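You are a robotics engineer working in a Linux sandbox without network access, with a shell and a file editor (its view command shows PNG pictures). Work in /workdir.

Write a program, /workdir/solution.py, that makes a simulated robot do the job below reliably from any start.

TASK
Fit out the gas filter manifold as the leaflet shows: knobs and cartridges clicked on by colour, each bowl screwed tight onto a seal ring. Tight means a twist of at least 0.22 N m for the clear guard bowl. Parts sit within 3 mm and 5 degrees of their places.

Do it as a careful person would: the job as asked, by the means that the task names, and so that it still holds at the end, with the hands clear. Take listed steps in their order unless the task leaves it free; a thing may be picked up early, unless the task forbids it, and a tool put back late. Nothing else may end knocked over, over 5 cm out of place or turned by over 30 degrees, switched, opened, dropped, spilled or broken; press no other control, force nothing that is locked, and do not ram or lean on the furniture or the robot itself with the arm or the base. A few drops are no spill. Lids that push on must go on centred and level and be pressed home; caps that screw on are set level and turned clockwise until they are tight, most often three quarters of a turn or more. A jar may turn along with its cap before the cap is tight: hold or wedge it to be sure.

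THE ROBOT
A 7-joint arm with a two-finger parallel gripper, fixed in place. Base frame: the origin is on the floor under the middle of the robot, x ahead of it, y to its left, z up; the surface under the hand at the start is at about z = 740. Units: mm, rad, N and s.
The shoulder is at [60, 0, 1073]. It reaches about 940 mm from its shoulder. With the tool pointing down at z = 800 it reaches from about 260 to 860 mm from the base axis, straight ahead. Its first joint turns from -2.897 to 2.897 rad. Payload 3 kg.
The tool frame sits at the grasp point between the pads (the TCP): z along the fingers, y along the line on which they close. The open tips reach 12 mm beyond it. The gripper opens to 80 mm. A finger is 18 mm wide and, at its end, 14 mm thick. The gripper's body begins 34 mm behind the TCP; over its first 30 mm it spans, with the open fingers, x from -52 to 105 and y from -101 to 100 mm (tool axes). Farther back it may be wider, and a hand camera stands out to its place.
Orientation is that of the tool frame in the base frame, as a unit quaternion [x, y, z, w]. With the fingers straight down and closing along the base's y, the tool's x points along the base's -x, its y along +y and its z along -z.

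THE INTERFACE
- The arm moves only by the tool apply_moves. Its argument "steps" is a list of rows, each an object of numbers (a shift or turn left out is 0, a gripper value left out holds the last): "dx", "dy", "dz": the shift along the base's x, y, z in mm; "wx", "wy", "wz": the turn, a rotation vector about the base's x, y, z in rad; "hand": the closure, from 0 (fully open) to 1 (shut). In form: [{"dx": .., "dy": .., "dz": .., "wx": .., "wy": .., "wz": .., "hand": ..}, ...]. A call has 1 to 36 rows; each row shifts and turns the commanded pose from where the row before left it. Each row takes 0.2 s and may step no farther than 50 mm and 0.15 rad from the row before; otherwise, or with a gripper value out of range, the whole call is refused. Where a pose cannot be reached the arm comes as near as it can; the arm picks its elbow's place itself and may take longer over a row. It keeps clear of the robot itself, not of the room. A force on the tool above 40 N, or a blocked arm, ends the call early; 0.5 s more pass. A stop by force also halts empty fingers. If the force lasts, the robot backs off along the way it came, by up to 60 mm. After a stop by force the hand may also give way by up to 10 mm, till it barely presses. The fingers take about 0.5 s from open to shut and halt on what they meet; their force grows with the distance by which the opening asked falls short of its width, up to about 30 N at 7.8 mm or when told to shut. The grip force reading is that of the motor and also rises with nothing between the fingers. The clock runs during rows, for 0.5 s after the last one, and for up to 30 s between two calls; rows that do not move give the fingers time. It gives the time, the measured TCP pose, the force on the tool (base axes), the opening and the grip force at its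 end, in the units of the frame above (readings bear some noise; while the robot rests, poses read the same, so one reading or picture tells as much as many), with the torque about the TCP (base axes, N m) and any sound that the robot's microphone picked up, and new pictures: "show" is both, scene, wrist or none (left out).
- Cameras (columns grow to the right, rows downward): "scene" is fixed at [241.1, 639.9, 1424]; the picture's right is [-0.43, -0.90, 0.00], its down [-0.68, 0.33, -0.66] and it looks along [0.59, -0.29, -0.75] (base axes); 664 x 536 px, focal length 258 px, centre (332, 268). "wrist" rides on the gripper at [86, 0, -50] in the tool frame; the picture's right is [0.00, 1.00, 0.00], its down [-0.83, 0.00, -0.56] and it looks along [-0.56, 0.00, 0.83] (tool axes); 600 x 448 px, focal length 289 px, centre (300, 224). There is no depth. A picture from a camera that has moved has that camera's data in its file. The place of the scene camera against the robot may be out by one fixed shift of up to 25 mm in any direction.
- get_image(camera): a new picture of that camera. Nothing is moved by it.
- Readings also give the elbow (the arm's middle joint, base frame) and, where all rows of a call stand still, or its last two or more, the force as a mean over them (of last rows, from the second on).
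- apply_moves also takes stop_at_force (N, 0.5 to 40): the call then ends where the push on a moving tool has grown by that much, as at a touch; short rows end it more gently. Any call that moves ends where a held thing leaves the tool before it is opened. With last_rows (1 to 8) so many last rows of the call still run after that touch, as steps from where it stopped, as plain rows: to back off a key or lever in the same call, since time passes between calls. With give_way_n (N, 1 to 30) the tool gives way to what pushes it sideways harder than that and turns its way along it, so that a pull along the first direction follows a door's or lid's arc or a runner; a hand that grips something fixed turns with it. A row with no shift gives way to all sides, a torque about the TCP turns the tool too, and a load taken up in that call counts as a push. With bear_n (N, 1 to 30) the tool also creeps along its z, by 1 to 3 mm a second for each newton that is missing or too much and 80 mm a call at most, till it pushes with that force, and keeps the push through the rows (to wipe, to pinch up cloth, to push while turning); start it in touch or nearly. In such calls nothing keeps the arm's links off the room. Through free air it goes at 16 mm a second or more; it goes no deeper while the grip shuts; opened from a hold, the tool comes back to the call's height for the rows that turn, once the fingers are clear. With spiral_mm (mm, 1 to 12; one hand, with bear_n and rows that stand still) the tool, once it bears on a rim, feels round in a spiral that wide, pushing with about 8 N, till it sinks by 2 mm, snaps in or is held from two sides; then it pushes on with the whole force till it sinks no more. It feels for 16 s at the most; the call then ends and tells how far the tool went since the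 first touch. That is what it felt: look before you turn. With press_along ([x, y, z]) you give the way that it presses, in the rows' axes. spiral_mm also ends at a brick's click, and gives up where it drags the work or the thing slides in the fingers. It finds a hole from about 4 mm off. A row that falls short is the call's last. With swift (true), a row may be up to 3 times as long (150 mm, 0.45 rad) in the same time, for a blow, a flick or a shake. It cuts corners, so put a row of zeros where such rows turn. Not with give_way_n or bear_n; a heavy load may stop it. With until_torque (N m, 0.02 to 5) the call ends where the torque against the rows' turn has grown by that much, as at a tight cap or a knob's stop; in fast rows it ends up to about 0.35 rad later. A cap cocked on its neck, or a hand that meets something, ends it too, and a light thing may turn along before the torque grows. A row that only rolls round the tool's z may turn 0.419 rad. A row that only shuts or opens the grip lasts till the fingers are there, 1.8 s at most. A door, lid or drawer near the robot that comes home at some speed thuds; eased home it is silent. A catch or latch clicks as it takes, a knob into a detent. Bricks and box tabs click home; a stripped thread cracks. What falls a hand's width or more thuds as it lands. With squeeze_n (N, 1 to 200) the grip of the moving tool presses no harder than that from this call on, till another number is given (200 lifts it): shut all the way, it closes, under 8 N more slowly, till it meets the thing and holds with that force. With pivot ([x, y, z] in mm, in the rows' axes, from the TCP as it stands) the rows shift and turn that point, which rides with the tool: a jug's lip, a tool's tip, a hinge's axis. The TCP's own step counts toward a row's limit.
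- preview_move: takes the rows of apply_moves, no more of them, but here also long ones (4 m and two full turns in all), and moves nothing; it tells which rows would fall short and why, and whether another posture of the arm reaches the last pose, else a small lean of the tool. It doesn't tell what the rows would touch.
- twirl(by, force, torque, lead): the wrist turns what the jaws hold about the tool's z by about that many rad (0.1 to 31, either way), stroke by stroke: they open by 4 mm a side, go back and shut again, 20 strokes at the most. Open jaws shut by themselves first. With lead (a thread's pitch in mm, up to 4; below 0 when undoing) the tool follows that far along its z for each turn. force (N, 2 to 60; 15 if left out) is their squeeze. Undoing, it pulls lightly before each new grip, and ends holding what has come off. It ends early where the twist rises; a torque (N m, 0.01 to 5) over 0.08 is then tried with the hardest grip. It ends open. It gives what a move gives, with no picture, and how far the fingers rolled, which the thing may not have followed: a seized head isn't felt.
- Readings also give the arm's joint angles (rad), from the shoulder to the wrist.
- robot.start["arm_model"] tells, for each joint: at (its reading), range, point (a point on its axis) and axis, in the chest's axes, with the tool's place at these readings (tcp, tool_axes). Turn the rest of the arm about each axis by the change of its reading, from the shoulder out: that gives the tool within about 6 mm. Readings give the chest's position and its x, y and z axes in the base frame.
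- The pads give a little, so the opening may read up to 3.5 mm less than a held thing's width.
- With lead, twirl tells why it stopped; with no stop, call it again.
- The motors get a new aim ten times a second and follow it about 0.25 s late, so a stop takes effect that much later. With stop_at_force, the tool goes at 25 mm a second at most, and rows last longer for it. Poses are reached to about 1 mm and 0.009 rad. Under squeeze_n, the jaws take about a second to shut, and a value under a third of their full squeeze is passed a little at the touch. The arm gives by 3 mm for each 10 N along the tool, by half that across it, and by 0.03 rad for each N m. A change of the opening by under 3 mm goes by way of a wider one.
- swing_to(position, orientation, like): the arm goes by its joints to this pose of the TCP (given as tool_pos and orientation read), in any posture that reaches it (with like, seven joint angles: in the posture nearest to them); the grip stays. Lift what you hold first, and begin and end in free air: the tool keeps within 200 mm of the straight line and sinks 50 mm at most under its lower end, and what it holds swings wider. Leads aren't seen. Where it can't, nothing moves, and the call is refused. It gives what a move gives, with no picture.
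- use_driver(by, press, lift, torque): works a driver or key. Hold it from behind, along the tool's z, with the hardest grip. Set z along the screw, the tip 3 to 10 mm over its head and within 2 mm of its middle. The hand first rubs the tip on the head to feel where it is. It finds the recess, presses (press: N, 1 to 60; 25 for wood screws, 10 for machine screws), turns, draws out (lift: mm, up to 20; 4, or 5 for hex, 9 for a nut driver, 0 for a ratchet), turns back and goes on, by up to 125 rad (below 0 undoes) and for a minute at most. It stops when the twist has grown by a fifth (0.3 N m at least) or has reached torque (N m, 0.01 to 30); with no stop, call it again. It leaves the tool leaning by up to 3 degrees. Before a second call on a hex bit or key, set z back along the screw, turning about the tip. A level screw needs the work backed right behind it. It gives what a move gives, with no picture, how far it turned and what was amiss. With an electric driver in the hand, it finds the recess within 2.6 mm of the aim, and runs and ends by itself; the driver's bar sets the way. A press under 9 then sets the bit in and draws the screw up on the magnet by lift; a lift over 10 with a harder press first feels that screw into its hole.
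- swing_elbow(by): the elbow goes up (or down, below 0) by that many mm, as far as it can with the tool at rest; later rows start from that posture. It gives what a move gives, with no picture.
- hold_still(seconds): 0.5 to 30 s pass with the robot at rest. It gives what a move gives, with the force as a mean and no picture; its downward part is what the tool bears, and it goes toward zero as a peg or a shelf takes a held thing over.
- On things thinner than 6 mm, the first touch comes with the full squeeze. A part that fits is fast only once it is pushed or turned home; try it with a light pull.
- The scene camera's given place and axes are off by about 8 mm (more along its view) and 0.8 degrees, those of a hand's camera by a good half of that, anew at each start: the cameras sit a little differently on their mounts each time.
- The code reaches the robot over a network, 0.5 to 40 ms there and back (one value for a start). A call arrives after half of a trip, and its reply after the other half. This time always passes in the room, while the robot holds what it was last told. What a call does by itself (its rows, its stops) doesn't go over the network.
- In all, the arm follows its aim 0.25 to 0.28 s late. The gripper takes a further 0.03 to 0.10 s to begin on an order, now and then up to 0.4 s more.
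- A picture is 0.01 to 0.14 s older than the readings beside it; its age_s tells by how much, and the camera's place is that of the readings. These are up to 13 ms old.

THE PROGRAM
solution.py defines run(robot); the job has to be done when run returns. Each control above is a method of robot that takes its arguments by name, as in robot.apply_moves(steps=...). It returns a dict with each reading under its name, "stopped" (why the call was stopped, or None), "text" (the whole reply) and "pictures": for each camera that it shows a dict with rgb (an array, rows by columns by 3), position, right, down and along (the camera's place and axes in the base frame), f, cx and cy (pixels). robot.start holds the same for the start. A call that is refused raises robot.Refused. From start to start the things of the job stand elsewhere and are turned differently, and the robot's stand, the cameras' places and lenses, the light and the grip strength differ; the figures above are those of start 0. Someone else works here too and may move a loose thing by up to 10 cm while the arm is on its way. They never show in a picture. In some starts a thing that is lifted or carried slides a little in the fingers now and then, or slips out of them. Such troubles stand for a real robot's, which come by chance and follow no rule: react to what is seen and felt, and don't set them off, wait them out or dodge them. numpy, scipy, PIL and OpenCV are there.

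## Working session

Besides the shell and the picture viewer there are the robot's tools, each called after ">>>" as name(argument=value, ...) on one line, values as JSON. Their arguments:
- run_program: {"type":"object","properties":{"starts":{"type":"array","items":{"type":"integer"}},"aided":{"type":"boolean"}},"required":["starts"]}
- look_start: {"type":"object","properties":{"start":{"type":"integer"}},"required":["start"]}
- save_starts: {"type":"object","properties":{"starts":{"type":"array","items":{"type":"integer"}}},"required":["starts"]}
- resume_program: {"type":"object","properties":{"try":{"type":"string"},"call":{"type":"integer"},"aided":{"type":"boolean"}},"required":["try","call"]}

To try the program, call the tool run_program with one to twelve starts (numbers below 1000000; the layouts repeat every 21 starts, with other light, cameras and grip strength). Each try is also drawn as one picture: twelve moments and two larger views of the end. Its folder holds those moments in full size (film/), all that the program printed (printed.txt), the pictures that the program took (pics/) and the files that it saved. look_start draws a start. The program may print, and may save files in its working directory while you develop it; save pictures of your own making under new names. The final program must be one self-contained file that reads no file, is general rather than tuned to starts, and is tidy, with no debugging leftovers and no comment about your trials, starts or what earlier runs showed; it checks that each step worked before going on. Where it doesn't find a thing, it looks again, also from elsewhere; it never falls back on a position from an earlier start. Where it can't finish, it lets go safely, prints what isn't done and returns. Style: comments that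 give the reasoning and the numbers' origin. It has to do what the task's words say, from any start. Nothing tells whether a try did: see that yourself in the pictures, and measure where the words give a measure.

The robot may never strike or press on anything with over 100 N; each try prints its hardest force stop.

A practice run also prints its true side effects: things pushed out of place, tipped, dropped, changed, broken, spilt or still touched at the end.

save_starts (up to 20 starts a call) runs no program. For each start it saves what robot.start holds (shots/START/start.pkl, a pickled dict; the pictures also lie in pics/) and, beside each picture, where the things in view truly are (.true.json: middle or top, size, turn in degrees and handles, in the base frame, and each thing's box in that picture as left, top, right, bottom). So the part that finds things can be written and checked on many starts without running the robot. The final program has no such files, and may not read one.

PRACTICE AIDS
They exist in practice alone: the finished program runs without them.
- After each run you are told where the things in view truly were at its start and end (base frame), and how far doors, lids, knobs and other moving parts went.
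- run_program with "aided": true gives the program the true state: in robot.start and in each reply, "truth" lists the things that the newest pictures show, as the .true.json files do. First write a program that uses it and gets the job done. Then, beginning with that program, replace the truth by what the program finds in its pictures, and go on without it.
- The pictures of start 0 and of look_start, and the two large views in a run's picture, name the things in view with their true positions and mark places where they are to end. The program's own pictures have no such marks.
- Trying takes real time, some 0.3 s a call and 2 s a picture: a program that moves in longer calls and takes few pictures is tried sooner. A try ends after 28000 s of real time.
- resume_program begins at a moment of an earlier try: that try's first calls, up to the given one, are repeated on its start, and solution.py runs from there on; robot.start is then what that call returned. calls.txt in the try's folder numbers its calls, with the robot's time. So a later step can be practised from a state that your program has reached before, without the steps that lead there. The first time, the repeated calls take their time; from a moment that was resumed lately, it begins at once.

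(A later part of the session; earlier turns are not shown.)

View /workdir/v/w0.png

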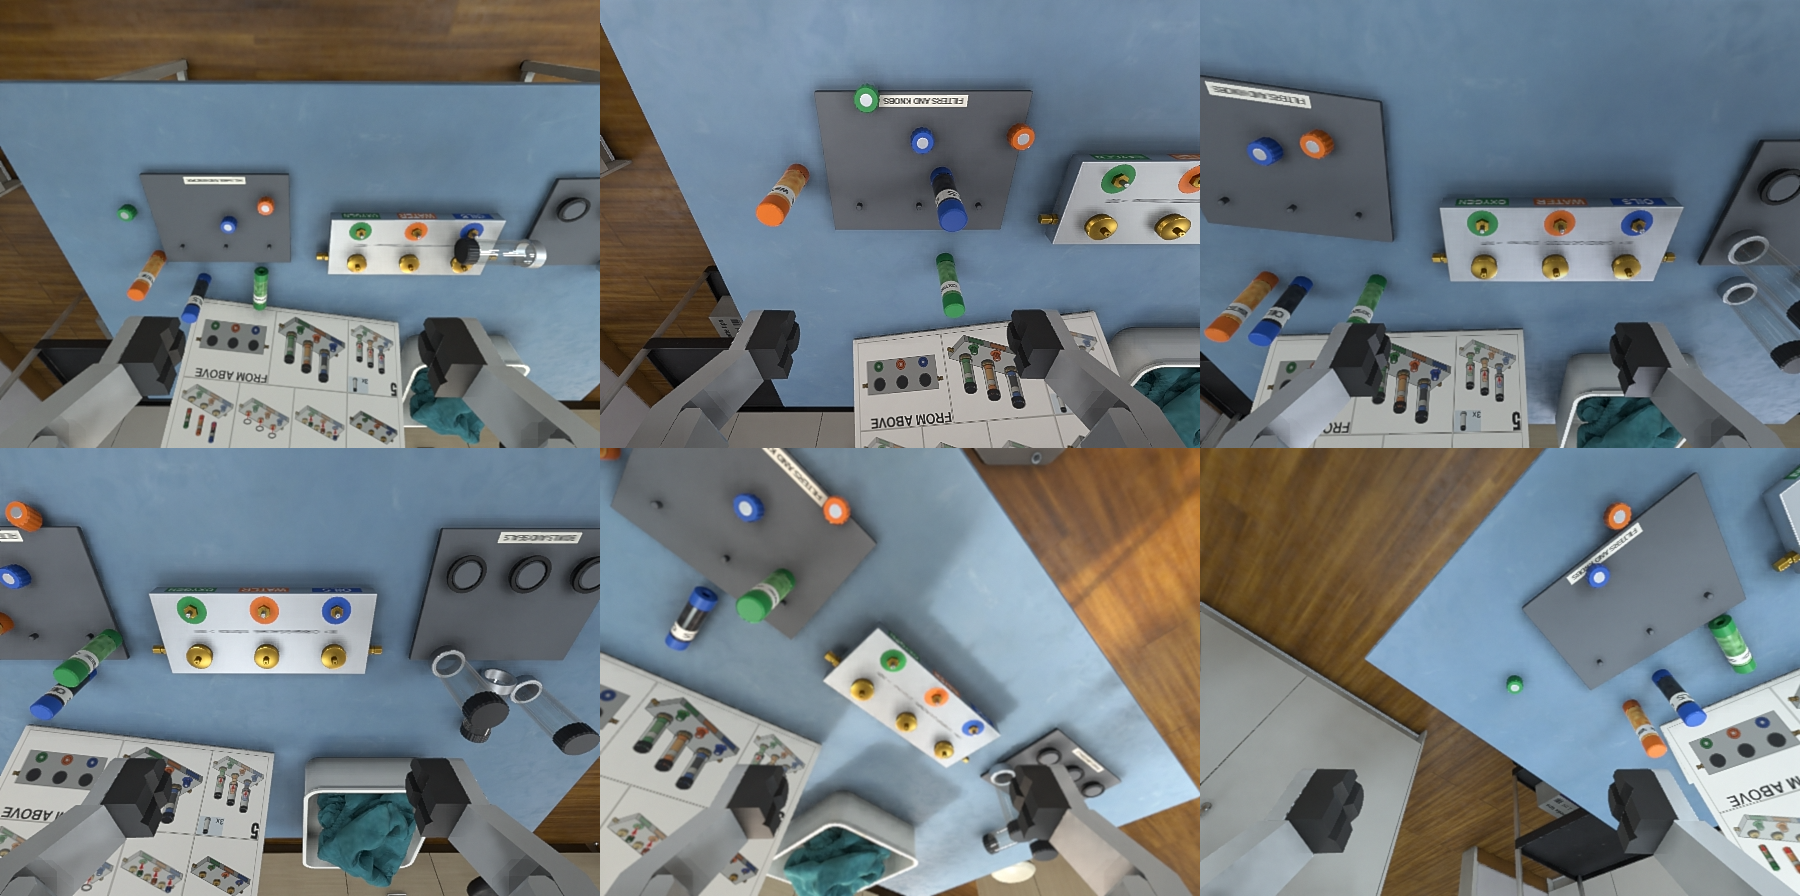

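View /workdir/v/s0.png

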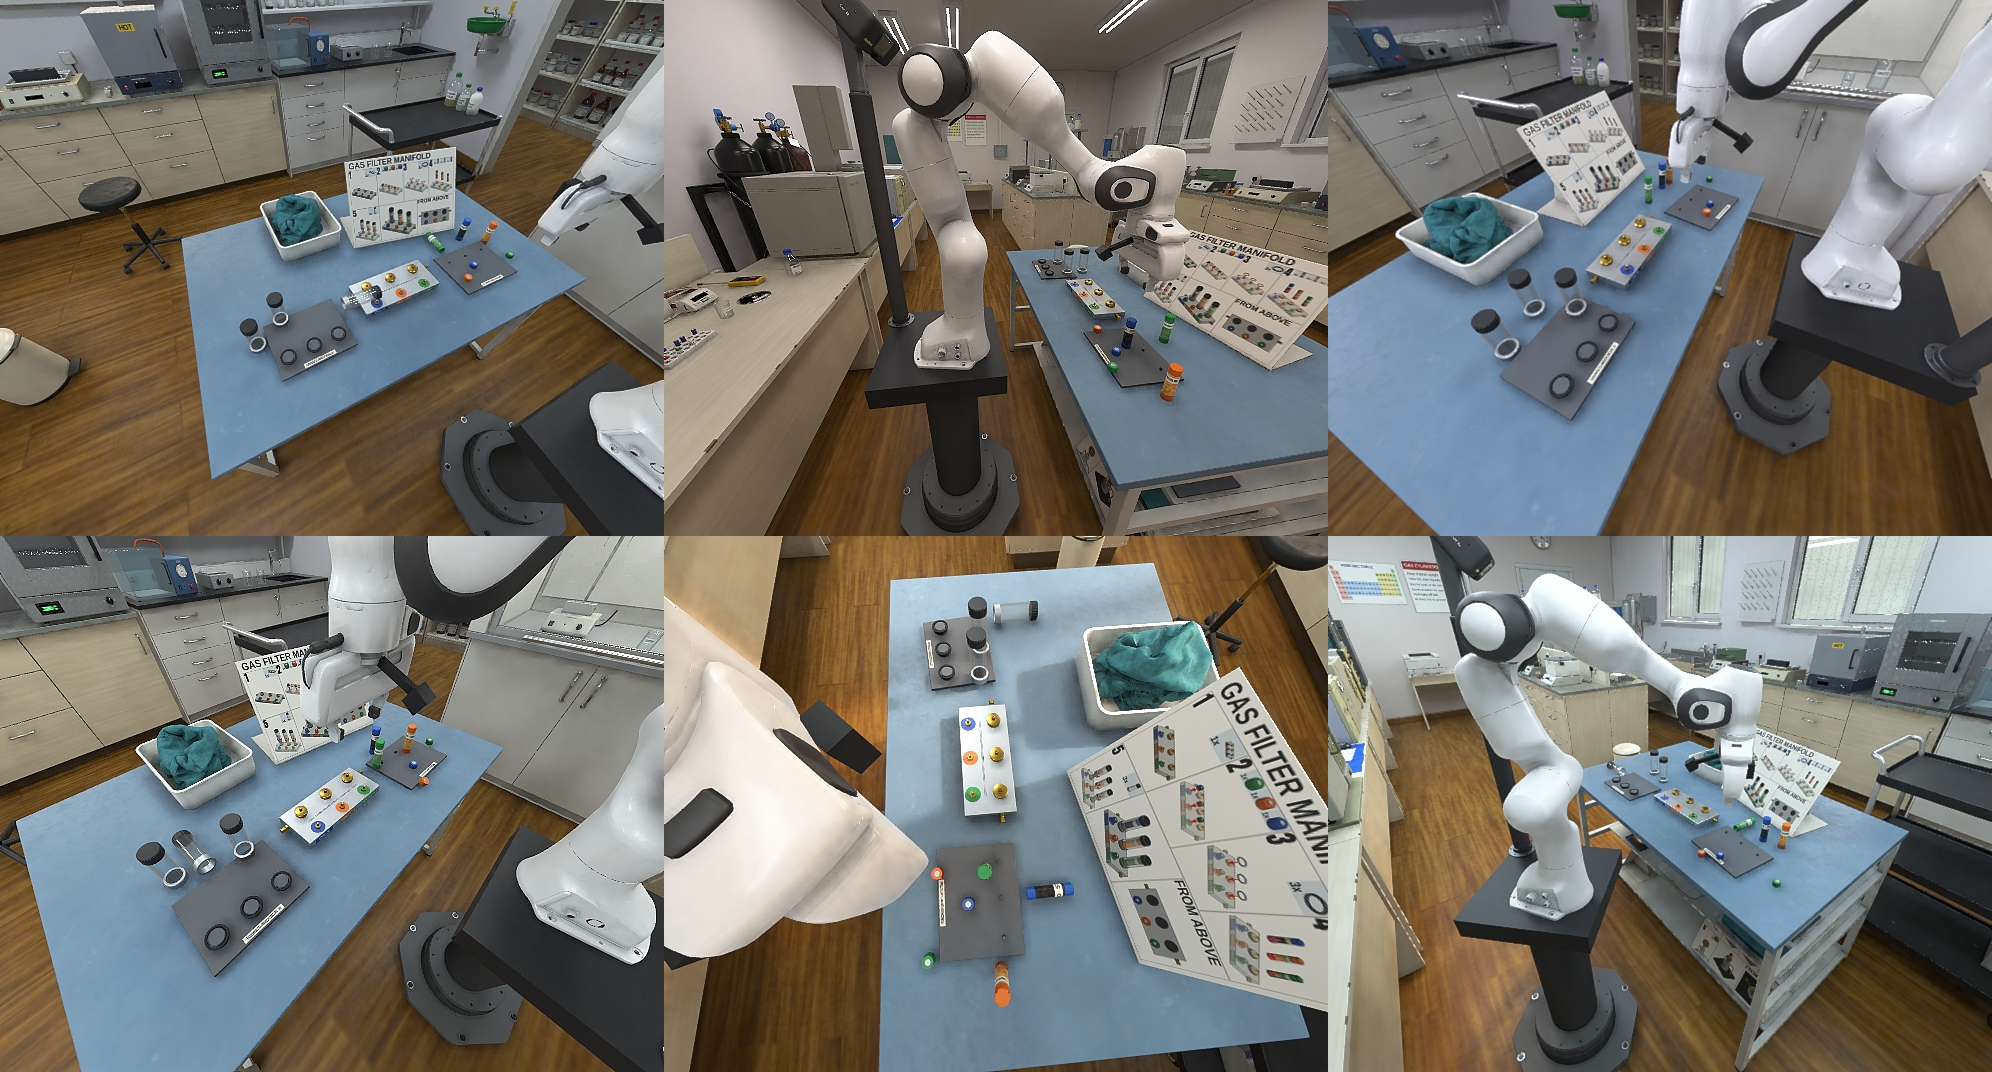

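View /workdir/v/w1.png

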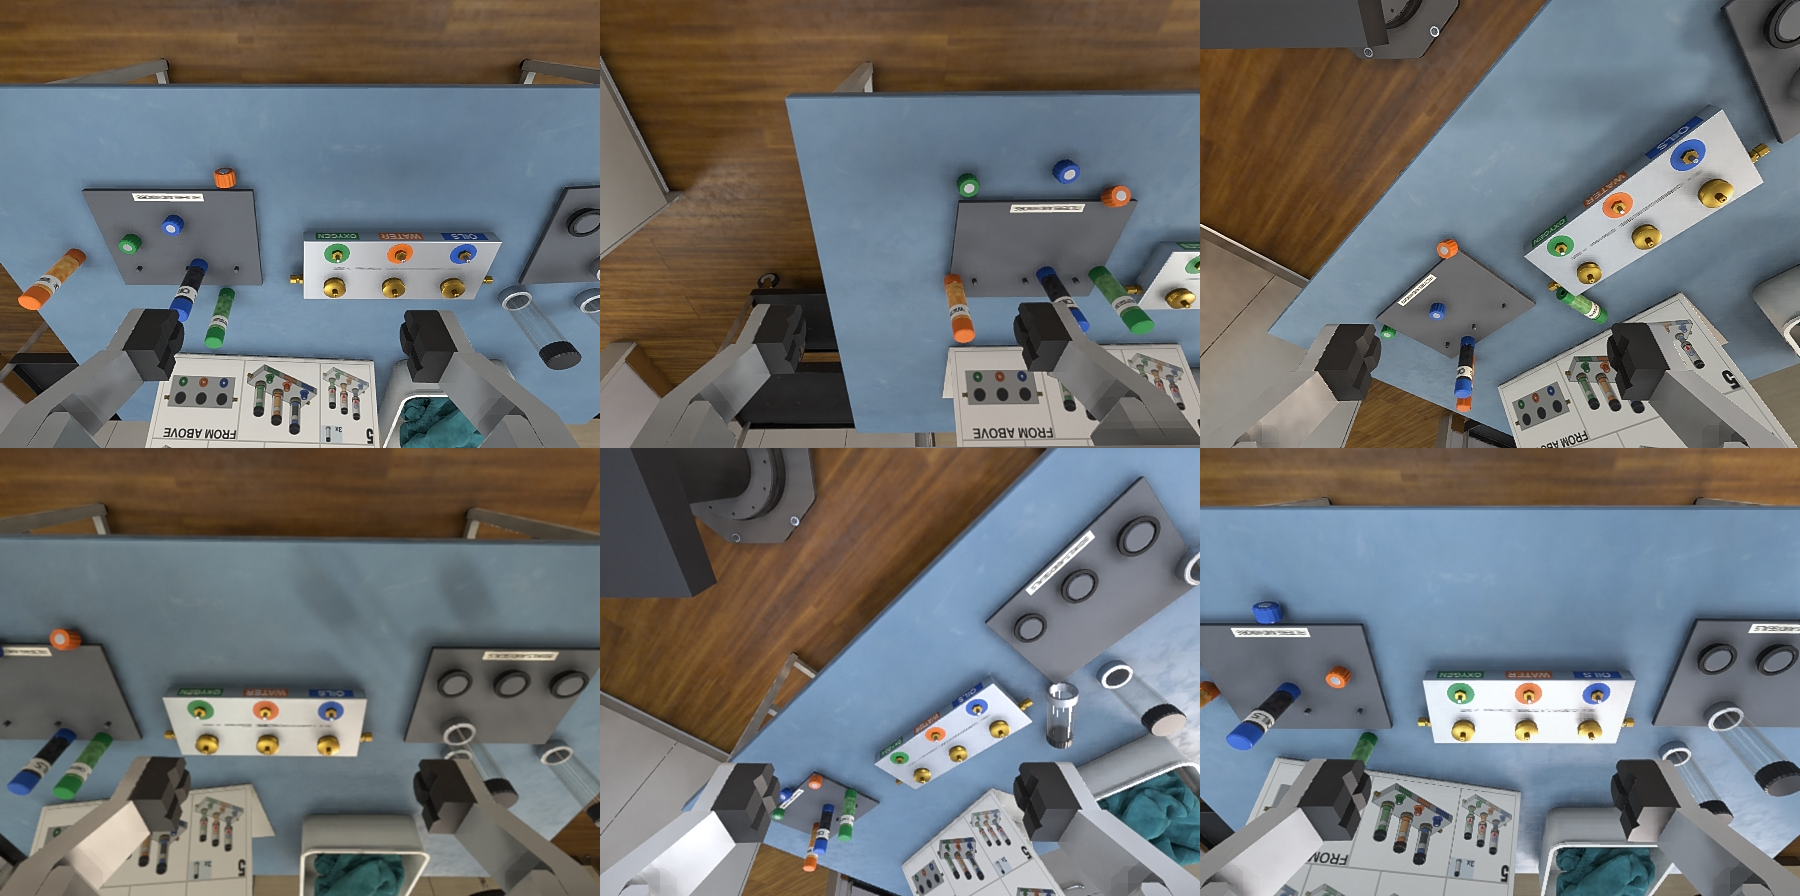

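View /workdir/v/w2.png

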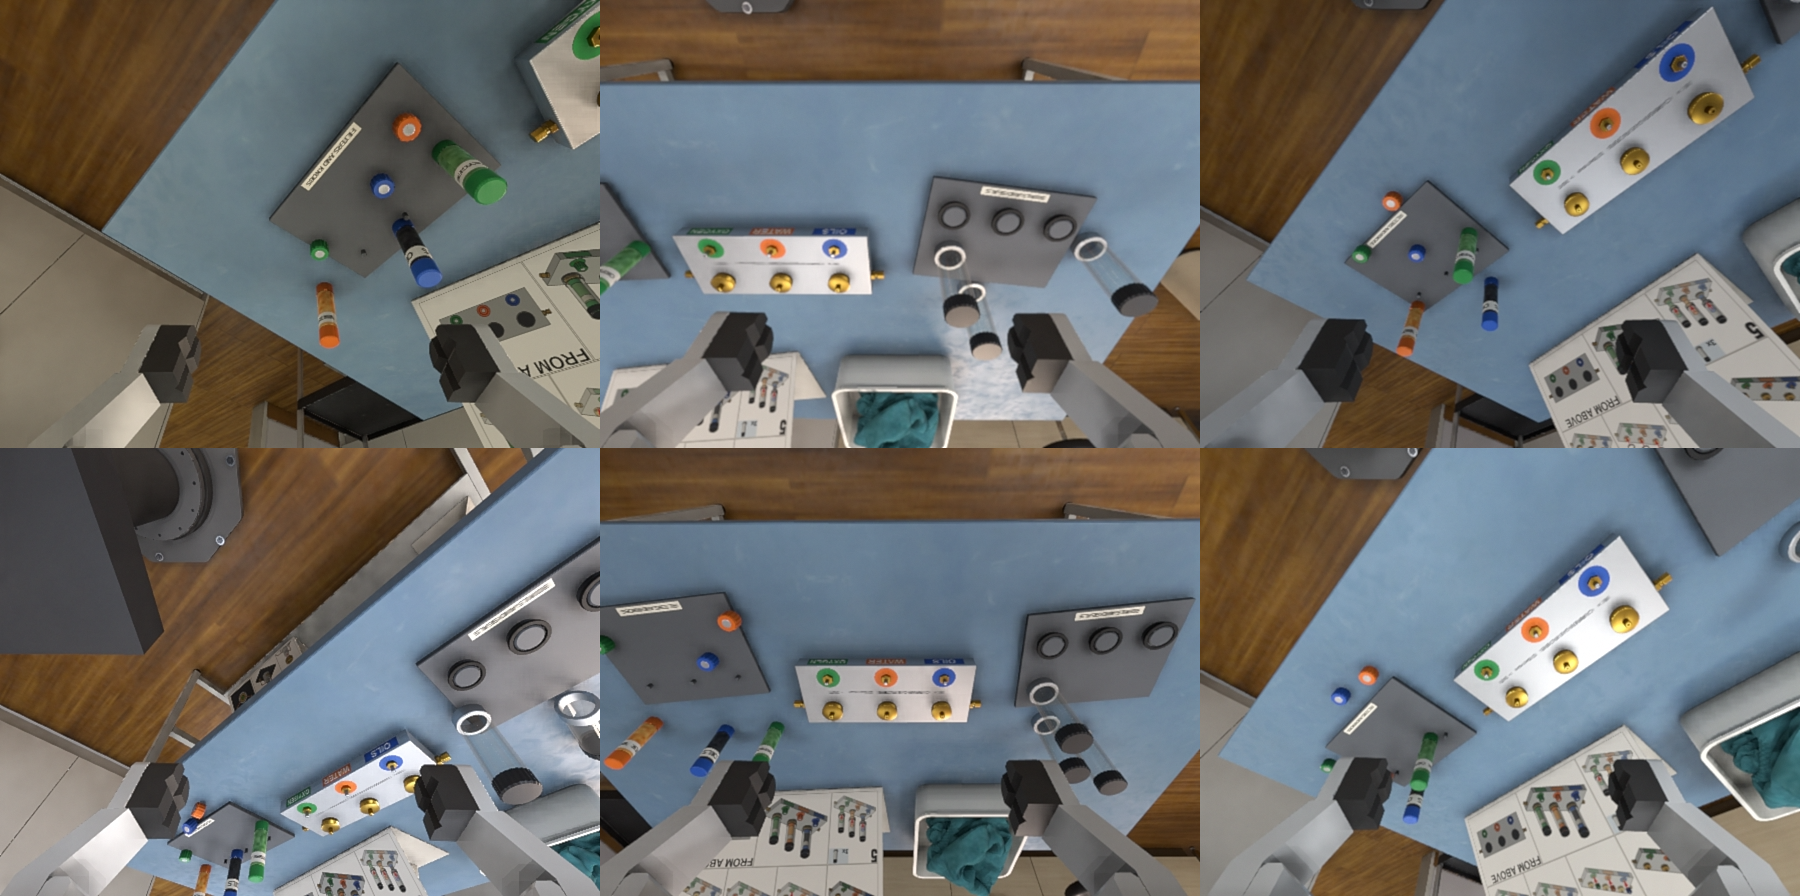

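```bash
cd /workdir; cat > base0.py <<'E'
import numpy as np, cv2, pickle
from scipy.spatial.transform import Rotation as Rot
DOWN=Rot.from_quat([0,1,0,0]).as_matrix()
def rz(a): return Rot.from_rotvec([0,0,a]).as_matrix()
def rv(v): return Rot.from_rotvec(v).as_matrix()
class Arm:
    def __init__(s,robot):
        s.r=robot; s.take(robot.start)
    def take(s,o):
        s.o=o; s.p=np.array(o['tool_pos'],float); s.R=Rot.from_quat(o['orientation']).as_matrix(); return o
    def go(s,p,R=None,hand=None,step=45,show=None,rest=0,**kw):
        R=s.R if R is None else R
        d=np.array(p,float)-s.p; w=Rot.from_matrix(R@s.R.T).as_rotvec()
        n=int(max(1,np.ceil(np.linalg.norm(d)/step),np.ceil(np.linalg.norm(w)/0.14)))
        row=dict(zip(['dx','dy','dz','wx','wy','wz'],map(float,np.r_[d,w]/n)))
        if hand is not None: row['hand']=hand
        rows=[row]*n+[{'dx':0}]*rest
        while rows:
            a=dict(kw)
            if show and len(rows)<=36: a['show']=show
            o=s.take(s.r.apply_moves(steps=rows[:36],**a)); rows=rows[36:]
            if o['stopped']: print('STOP',o['stopped']); break
        return o
E
cat base0.py > solution.py; cat >> solution.py <<'E'
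def run(robot):
    a=Arm(robot)
    print(robot.start.keys()); 
    for t in robot.start['truth']: print(t)
    def view(target,dist,yaw,tilt,name):
        # camera looks at target; tilt = angle of view from straight down
        R=rz(yaw)@rv([0,-(tilt-0.5934),0])@DOWN
        al=R@np.array([-.56,0,.83]); al/=np.linalg.norm(al)
        p=np.array(target)-al*dist-R@np.array([86,0,-50])
        o=a.go(p,R,show='wrist')
        print(name,np.round(p,1)); print(o['text'])
        return o
    view([885,63,873],330,-0.17,1.15,'leaf')
    view([885,63+100,873+40],200,-0.17,1.15,'leaf')
    view([885-30,63-100,873+40],200,-0.17,1.15,'leaf')
    view([885-50,63+100,873-50],200,-0.17,1.0,'leaf')
    o=view([885-70,63-100,873-50],220,-0.17,0.9,'leaf')
    print(o.keys())
    view([610,220,770],200,0,0.6,'man')
    view([630,170,770],160,0,0.9,'man')
    view([630,170,770],160,0,0.1,'man')
    view([535,569,760],200,0,0.6,'ring')
    view([535,569,760],150,0,1.0,'ring')
    view([620,660,800],250,0.5,0.9,'bowl')
    view([599,388,786],200,0,0.5,'bowl')
    view([550,0,760],160,0,0.9,'knob')
    view([700,-50,760],230,0,0.6,'cart')
E
```

```text
(no output)
```

>>> run_program(starts=[0], aided=true)

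```text
start 0: the program ran to its end; ended at 26 s after 14 calls; force stops 0; side effects: none; picture: runs/004_start0/film.png
truly, at the start (base frame, mm): black seal ring middle [533.0, 643.0, 760.0], turned -89.0 degrees; black seal ring middle [535.0, 569.0, 760.0], turned -89.0 degrees; black seal ring middle [537.0, 495.0, 760.0], turned -89.0 degrees; blue valve knob middle [567.0, -37.0, 758.0], turned -105.0 degrees; blue oil cartridge middle [702.0, -105.0, 787.0], turned -155.0 degrees; clear guard bowl middle [606.0, 707.0, 799.0], turned 143.0 degrees; orange valve knob middle [532.0, 24.0, 758.0], turned -90.0 degrees; orange water cartridge middle [647.0, -175.0, 787.0], turned -163.0 degrees; clear guard bowl middle [649.0, 627.0, 809.0], turned -49.0 degrees; green valve knob middle [552.0, -199.0, 748.0], turned -77.0 degrees; green oxygen cartridge middle [720.0, 2.0, 753.0], turned 84.0 degrees; clear guard bowl middle [599.0, 388.0, 786.0], turned 174.0 degrees; cartridge board middle [570.0, -50.0, 749.0], turned -90.0 degrees; filter manifold middle [610.0, 260.0, 764.0], turned -90.0 degrees
truly, at the end (base frame, mm): black seal ring middle [533.0, 643.0, 760.0], turned -89.0 degrees; black seal ring middle [535.0, 569.0, 760.0], turned -89.0 degrees; black seal ring middle [537.0, 495.0, 760.0], turned -89.0 degrees; blue valve knob middle [567.0, -37.0, 758.0], turned -105.0 degrees; blue oil cartridge middle [702.0, -105.0, 787.0], turned -155.0 degrees; clear guard bowl middle [606.0, 707.0, 799.0], turned 143.0 degrees; orange valve knob middle [532.0, 24.0, 758.0], turned -90.0 degrees; orange water cartridge middle [647.0, -175.0, 787.0], turned -163.0 degrees; clear guard bowl middle [649.0, 627.0, 809.0],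 turned -49.0 degrees; green valve knob middle [552.0, -199.0, 748.0], turned -77.0 degrees; green oxygen cartridge middle [720.0, 2.0, 753.0], turned 84.0 degrees; clear guard bowl middle [599.0, 388.0, 786.0], turned 174.0 degrees; cartridge board middle [570.0, -50.0, 749.0], turned -90.0 degrees; gas filter leaflet middle [885.0, 63.0, 873.0], turned -100.0 degrees; filter manifold middle [610.0, 260.0, 764.0], turned -90.0 degrees
1, 1234.4]
joints allow a turn about the tool's z of: [1.396, -5.061]
chest position: [0.0, 0.0, 1073.1]
chest axes: [[1.0, 0.0001, 0.0], [-0.0001, 1.0, 0.0], [0.0, 0.0, 1.0]]
ring [507.5 569.  829.1]
t: 19.3
tool_pos: [503.3, 568.9, 828.0]
orientation: [-0.003, 0.979, 0.002, 0.202]
contact_force: [-0.3, -0.7, -0.1]
ft_torque: [0.01, -0.03, -0.02]
gripper_width: 79.9
gripper_force: 0.0
joint angles: [0.867, 0.766, 0.084, 1.641, -0.71, 0.597, 1.485]
elbow: [234.8, 216.8, 1244.2]
joints allow a turn about the tool's z of: [1.571, -5.236]
chest position: [-0.1, 0.0, 1073.1]
chest axes: [[1.0, 0.0001, 0.0], [-0.0001, 1.0, 0.0], [0.0, 0.0, 1.0]]
bowl [533.3 612.6 933.7]
t: 20.9
tool_pos: [533.1, 612.3, 936.2]
orientation: [-0.245, 0.958, 0.034, 0.148]
contact_force: [0.3, 0.3, 0.7]
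ft_torque: [-0.04, 0.0, 0.01]
gripper_width: 79.9
gripper_force: 0.1
joint angles: [0.661, 0.75, 0.354, 1.431, -0.529, 0.77, 0.733]
elbow: [255.4, 190.9, 1250.0]
joints allow a turn about the tool's z of: [1.92, -4.538]
chest position: [0.0, 0.0, 1073.1]
chest axes: [[1.0, 0.0, 0.0], [0.0, 1.0, 0.0], [0.0, 0.0, 1.0]]
bowl [584.1 388.  903.7]
t: 22.6
tool_pos: [585.4, 387.7, 902.1]
orientation: [0.0, 0.999, 0.003, -0.047]
contact_force: [-0.3, 0.1, 0.1]
ft_torque: [-0.01, 0.03, 0.03]
gripper_width: 79.9
gripper_force: 0.1
joint angles: [0.281, 0.581, 0.391, 1.728, -0.187, 0.949, 0.737]
elbow: [279.8, 96.1, 1292.9]
joints allow a turn about the tool's z of: [1.571, -4.887]
chest position: [0.0, 0.0, 1073.1]
chest axes: [[1.0, 0.0, -0.0001], [0.0, 1.0, 0.0], [0.0001, 0.0, 1.0]]
knob [521.7   0.  837.7]
t: 24.9
tool_pos: [519.9, 0.4, 839.7]
orientation: [0.0, 0.988, 0.001, 0.156]
contact_force: [0.5, 0.9, 0.4]
ft_torque: [-0.03, 0.01, -0.02]
gripper_width: 79.9
gripper_force: 0.0
joint angles: [-0.099, 0.215, -0.007, 2.681, -0.508, -0.073, 0.405]
elbow: [207.8, -12.6, 1364.2]
joints allow a turn about the tool's z of: [2.967, -4.712]
chest position: [0.0, 0.0, 1073.1]
chest axes: [[1.0, 0.0, 0.0], [0.0, 1.0, 0.0], [0.0, 0.0, 1.0]]
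cart [656.4 -50.  900.4]
t: 26.4
tool_pos: [657.4, -50.9, 898.6]
orientation: [0.0, 1.0, -0.002, 0.0]
contact_force: [1.2, -0.6, 0.5]
ft_torque: [-0.02, 0.01, 0.01]
gripper_width: 79.9
gripper_force: 0.1
joint angles: [-0.447, 0.407, 0.375, 2.026, -0.222, 0.747, 0.063]
elbow: [249.7, -56.3, 1334.8]
joints allow a turn about the tool's z of: [2.269, -4.189]
chest position: [0.0, 0.1, 1073.1]
chest axes: [[1.0, 0.0, 0.0], [0.0, 1.0, -0.0001], [0.0, 0.0001, 1.0]]
```

```bash
cd /workdir; ls runs/004_start0 runs/004_start0/pics; head -c 5000 runs/004_start0/printed.txt; cat runs/004_start0/calls.txt | head -30
cat > mont.py <<'E'
import sys
from PIL import Image, ImageDraw
out=sys.argv[1]; cols=int(sys.argv[2]); sc=float(sys.argv[3]); fs=sys.argv[4:]
ims=[Image.open(f).convert('RGB') for f in fs]
w=int(max(i.size[0] for i in ims)*sc); h=int(max(i.size[1] for i in ims)*sc)
W=Image.new('RGB',(w*cols,h*((len(ims)+cols-1)//cols)))
for k,im in enumerate(ims):
    im=im.resize((int(im.size[0]*sc),int(im.size[1]*sc)),Image.LANCZOS)
    ImageDraw.Draw(im).text((3,3),'/'.join(fs[k].split('/')[-3:]),fill=(255,255,0))
    W.paste(im,((k%cols)*w,(k//cols)*h))
W.save(out)
E
python3 -c "
from PIL import Image
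import glob
f=sorted(glob.glob('runs/004_start0/pics/*wrist.png'));print(f)
W=Image.new('RGB',(1800,1344))
for i,k in enumerate([1,2,3,4]):
    W.paste(Image.open(f[k]).rotate(180).resize((900,672),Image.LANCZOS),((i%2)*900,(i//2)*672))
W.save('v/a.png')
"
```

```text
runs/004_start0:
calls.txt
film
film.png
pics
printed.txt
solution.py

runs/004_start0/pics:
000_scene.json
000_scene.png
000_wrist.json
000_wrist.png
001_wrist.json
001_wrist.png
002_wrist.json
002_wrist.png
003_wrist.json
003_wrist.png
004_wrist.json
004_wrist.png
006_wrist.json
006_wrist.png
007_wrist.json
007_wrist.png
009_wrist.json
009_wrist.png
010_wrist.json
010_wrist.png
011_wrist.json
011_wrist.png
013_wrist.json
013_wrist.png
014_wrist.json
014_wrist.png
015_wrist.json
015_wrist.png
016_wrist.json
016_wrist.png
018_wrist.json
018_wrist.png
dict_keys(['stopped', 'text', 't', 'tool_pos', 'orientation', 'contact_force', 'ft_torque', 'gripper_width', 'gripper_force', 'joint angles', 'elbow', 'chest position', 'chest axes', 'truth', 'pictures', 'arm_model'])
{'name': 'black seal ring', 'centre': [533.0, 643.0, 760.0], 'size': [43.0, 43.0, 4.0], 'yaw': -89.0, 'tilt': 0, 'foot_top_z': [758.0, 762.0]}
{'name': 'black seal ring', 'centre': [535.0, 569.0, 760.0], 'size': [43.0, 43.0, 4.0], 'yaw': -89.0, 'tilt': 0, 'foot_top_z': [758.0, 762.0]}
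{'name': 'black seal ring', 'centre': [537.0, 495.0, 760.0], 'size': [43.0, 43.0, 4.0], 'yaw': -89.0, 'tilt': 0, 'foot_top_z': [758.0, 762.0]}
{'name': 'blue valve knob', 'centre': [567.0, -37.0, 758.0], 'size': [25.0, 25.0, 17.0], 'yaw': -105.0, 'tilt': 0, 'foot_top_z': [750.0, 767.0]}
{'name': 'blue oil cartridge', 'centre': [702.0, -105.0, 787.0], 'size': [26.0, 26.0, 95.0], 'yaw': -155.0, 'tilt': 0, 'foot_top_z': [740.0, 835.0]}
{'name': 'clear guard bowl', 'centre': [606.0, 707.0, 799.0], 'size': [45.0, 45.0, 119.0], 'yaw': 143.0, 'tilt': 0, 'foot_top_z': [740.0, 859.0]}
{'name': 'orange valve knob', 'centre': [532.0, 24.0, 758.0], 'size': [25.0, 25.0, 17.0], 'yaw': -90.0, 'tilt': 0, 'foot_top_z': [750.0, 767.0]}
{'name': 'orange water cartridge', 'centre': [647.0, -175.0, 787.0], 'size': [26.0, 26.0, 95.0], 'yaw': -163.0, 'tilt': 0, 'foot_top_z': [740.0, 835.0]}
{'name': 'clear guard bowl', 'centre': [649.0, 627.0, 809.0], 'size': [45.0, 45.0, 119.0], 'yaw': -49.0, 'tilt': 0, 'foot_top_z': [750.0, 869.0]}
{'name': 'green valve knob', 'centre': [552.0, -199.0, 748.0], 'size': [25.0, 25.0, 17.0], 'yaw': -77.0, 'tilt': 0, 'foot_top_z': [740.0, 757.0]}
{'name': 'green oxygen cartridge', 'centre': [720.0, 2.0, 753.0], 'size': [26.0, 26.0, 95.0], 'yaw': 84.0, 'tilt': 90, 'foot_top_z': [737.0, 768.0]}
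{'name': 'clear guard bowl', 'centre': [599.0, 388.0, 786.0], 'size': [45.0, 45.0, 119.0], 'yaw': 174.0, 'tilt': 89, 'foot_top_z': [759.0, 813.0]}
{'name': 'cartridge board', 'centre': [570.0, -50.0, 749.0], 'size': [220.0, 170.0, 19.0], 'yaw': -90.0, 'tilt': 0, 'foot_top_z': [740.0, 759.0]}
{'name': 'filter manifold', 'centre': [610.0, 260.0, 764.0], 'size': [310.0, 115.0, 48.0], 'yaw': -90.0, 'tilt': 0, 'foot_top_z': [740.0, 788.0]}
leaf [ 686.1   97.1 1010.7]
t: 2.0
tool_pos: [687.8, 96.3, 1010.4]
orientation: [0.082, 0.959, -0.025, 0.271]
contact_force: [0.1, 0.1, 0.4]
ft_torque: [0.02, -0.01, -0.01]
gripper_width: 79.9
gripper_force: 0.1
joint angles: [0.136, 0.169, -0.005, 2.192, -0.572, 0.293, 0.812]
elbow: [195.3, 17.5, 1369.9]
joints allow a turn about the tool's z of: [2.443, -4.712]
chest position: [0.1, 0.0, 1073.1]
chest axes: [[1.0, 0.0, -0.0001], [0.0, 1.0, 0.0], [0.0001, 0.0, 1.0]]
leaf [803.1 177.1 997.7]
t: 3.3
tool_pos: [802.0, 178.5, 997.1]
orientation: [0.083, 0.958, -0.022, 0.275]
contact_force: [-0.3, -0.1, 0.6]
ft_torque: [0.03, 0.0, -0.02]
gripper_width: 79.9
gripper_force: 0.0
joint angles: [0.22, 0.536, 0.028, 1.67, -0.518, 0.468, 0.826]
elbow: [286.0, 53.2, 1304.5]
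joints allow a turn about the tool's z of: [2.094, -4.712]
chest position: [-0.1, 0.0, 1073.1]
chest axes: [[1.0, 0.0, 0.0], [0.0, 1.0, 0.0], [0.0, 0.0, 1.0]]
leaf [773.1 -22.9 997.7]
t: 4.9
tool_pos: [773.9, -21.3, 997.3]
orientation: [0.081, 0.958, -0.021, 0.276]
contact_force: [0.0, 0.0, -0.1]
ft_torque: [-0.01, -0.02, -0.01]
gripper_width: 79.9
gripper_force: 0.2
joint angles: [-0.141, 0.394, 0.101, 1.936, -0.349, 0.271, 0.419]
elbow: [254.5, -20.3, 1331.1]
joints allow a turn about the tool's z of: [2.618, -4.538]
chest position: [0.0, 0.0, 1073.1]
chest axes: [[1.0, 0.0, 0.0], [0.0, 1.0, 0.0], [0.0, 0.0, 1.0]]
leaf [766.5 174.8 919.1]
t: 6.7
tool_pos: [766.5, 172.4, 920.5]
orientation: [0.082, 0.976, -0.019, 0.199]
contact_force: [-0.4, -0.6, 0.8]
ft_torque: [0.04, -0.01, 0.01]
gripper_width: 79.9
gripper_force: 0.2
joint angles: [0.202, 0.576, 0.047, 1.763, -0.424, 0.468, 0.754]
elbow: [298.1, 52.7, 1291.8]
joints allow a turn about the tool's z of: [2.094, -4.712]
chest position: [0.0, 0.0, 1073.1]
chest axes: [[1.0, 0.0001, 0.0], [-0.0001, 1.0, 0.0], [0.0, 0.0, 1.0]]
leaf [740.8 -24.3 938. ]
t: 9.0
tool_pos: [740.1, -25.4, 937.8]
orientation: [0.083, 0.984, -0.013, 0.155]
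contact_force: [1.2, 0.2, -1.2]
ft_torque: [0.01, 0.02, 0.05]
gripper_width: 79.9
gripper_force: 0.0
joint angles: [-0.176, 0.435, 0.145, 1.936, -0.209, 0.473, 0.286]
elbow: [265.1, -24.1, 1322.5]
joints allow a turn about the tool's z of: [2.443, -4.363]
chest position: [0.0, 0.0, 1073.1]
chest axes: [[1.0, 0.0, 0.0], [0.0, 1.0, 0.0], [0.0, 0.0, 1.0]]
dict_keys(['stopped', 'text', 't', 'tool_pos', 'orientation', 'contact_force', 'ft_torque', 'gripper_width', 'gripper_force', 'joint angles', 'elbow', "joints allow a turn about the tool's z of", 'chest position', 'chest axes', 'truth', 'pictures'])
man [583.4 220.  885.6]
t: 11.7
tool_pos: [583.1, 222.0, 885.3]
orientation: [0.001, 1.0, 0.0, 0.004]
contact_force: [-0.8, -0.4, -1.0]
ft_torque: [0.0, -0.01 2.0 s apply_moves
2 3.3 s apply_moves
3 4.9 s apply_moves
4 6.7 s apply_moves
5 9.0 s apply_moves
6 11.7 s apply_moves
7 12.9 s apply_moves
8 15.5 s apply_moves
9 18.1 s apply_moves
10 19.3 s apply_moves
11 20.9 s apply_moves
12 22.6 s apply_moves
13 24.9 s apply_moves
14 26.4 s apply_moves
['runs/004_start0/pics/000_wrist.png', 'runs/004_start0/pics/001_wrist.png', 'runs/004_start0/pics/002_wrist.png', 'runs/004_start0/pics/003_wrist.png', 'runs/004_start0/pics/004_wrist.png', 'runs/004_start0/pics/006_wrist.png', 'runs/004_start0/pics/007_wrist.png', 'runs/004_start0/pics/009_wrist.png', 'runs/004_start0/pics/010_wrist.png', 'runs/004_start0/pics/011_wrist.png', 'runs/004_start0/pics/013_wrist.png', 'runs/004_start0/pics/014_wrist.png', 'runs/004_start0/pics/015_wrist.png', 'runs/004_start0/pics/016_wrist.png', 'runs/004_start0/pics/018_wrist.png']
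```

View /workdir/v/a.png

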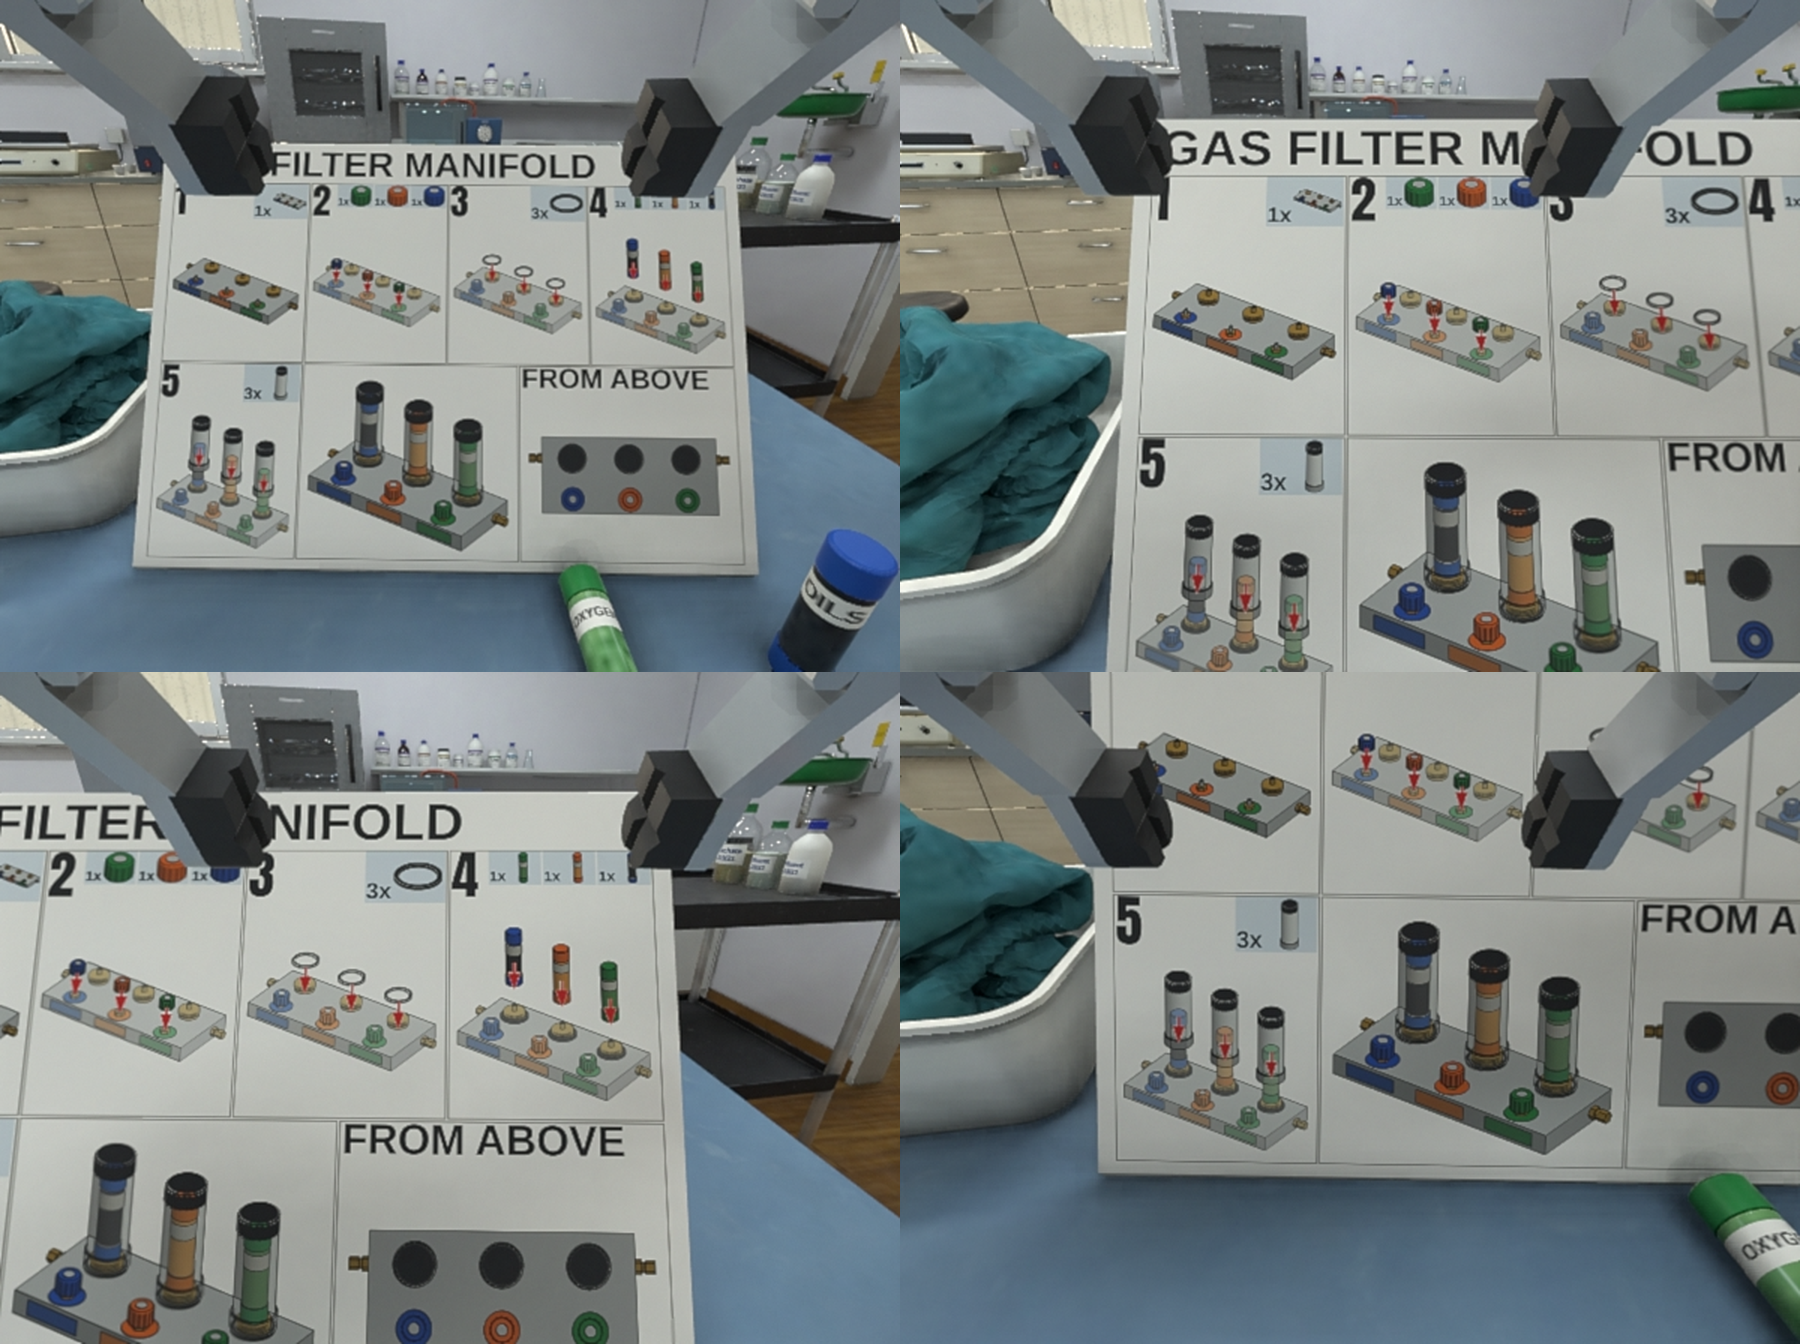

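```bash
cd /workdir; cat > m2.py <<'E'
import sys
from PIL import Image, ImageDraw
# usage: m2.py out cols scale dir idx...  (wrist pictures turned upright)
out=sys.argv[1]; cols=int(sys.argv[2]); sc=float(sys.argv[3]); d=sys.argv[4]
import glob
ims=[]
for k in sys.argv[5:]:
    f=glob.glob(f'{d}/pics/{int(k):03d}_*.png'); f=[x for x in f if 'wrist' in x] or f
    im=Image.open(f[0]).convert('RGB')
    if 'wrist' in f[0]: im=im.rotate(180)
    im=im.resize((int(600*sc),int(448*sc)),Image.LANCZOS); ImageDraw.Draw(im).text((3,3),k,fill=(255,255,0)); ims.append(im)
w,h=ims[0].size
W=Image.new('RGB',(w*cols,h*((len(ims)+cols-1)//cols)))
for k,im in enumerate(ims): W.paste(im,((k%cols)*w,(k//cols)*h))
W.save(out)
E
python3 m2.py v/a.png 2 1.5 runs/004_start0 7 9 10 11;python3 m2.py v/b.png 2 1.5 runs/004_start0 13 14 15 16
```

```text
(no output)
```

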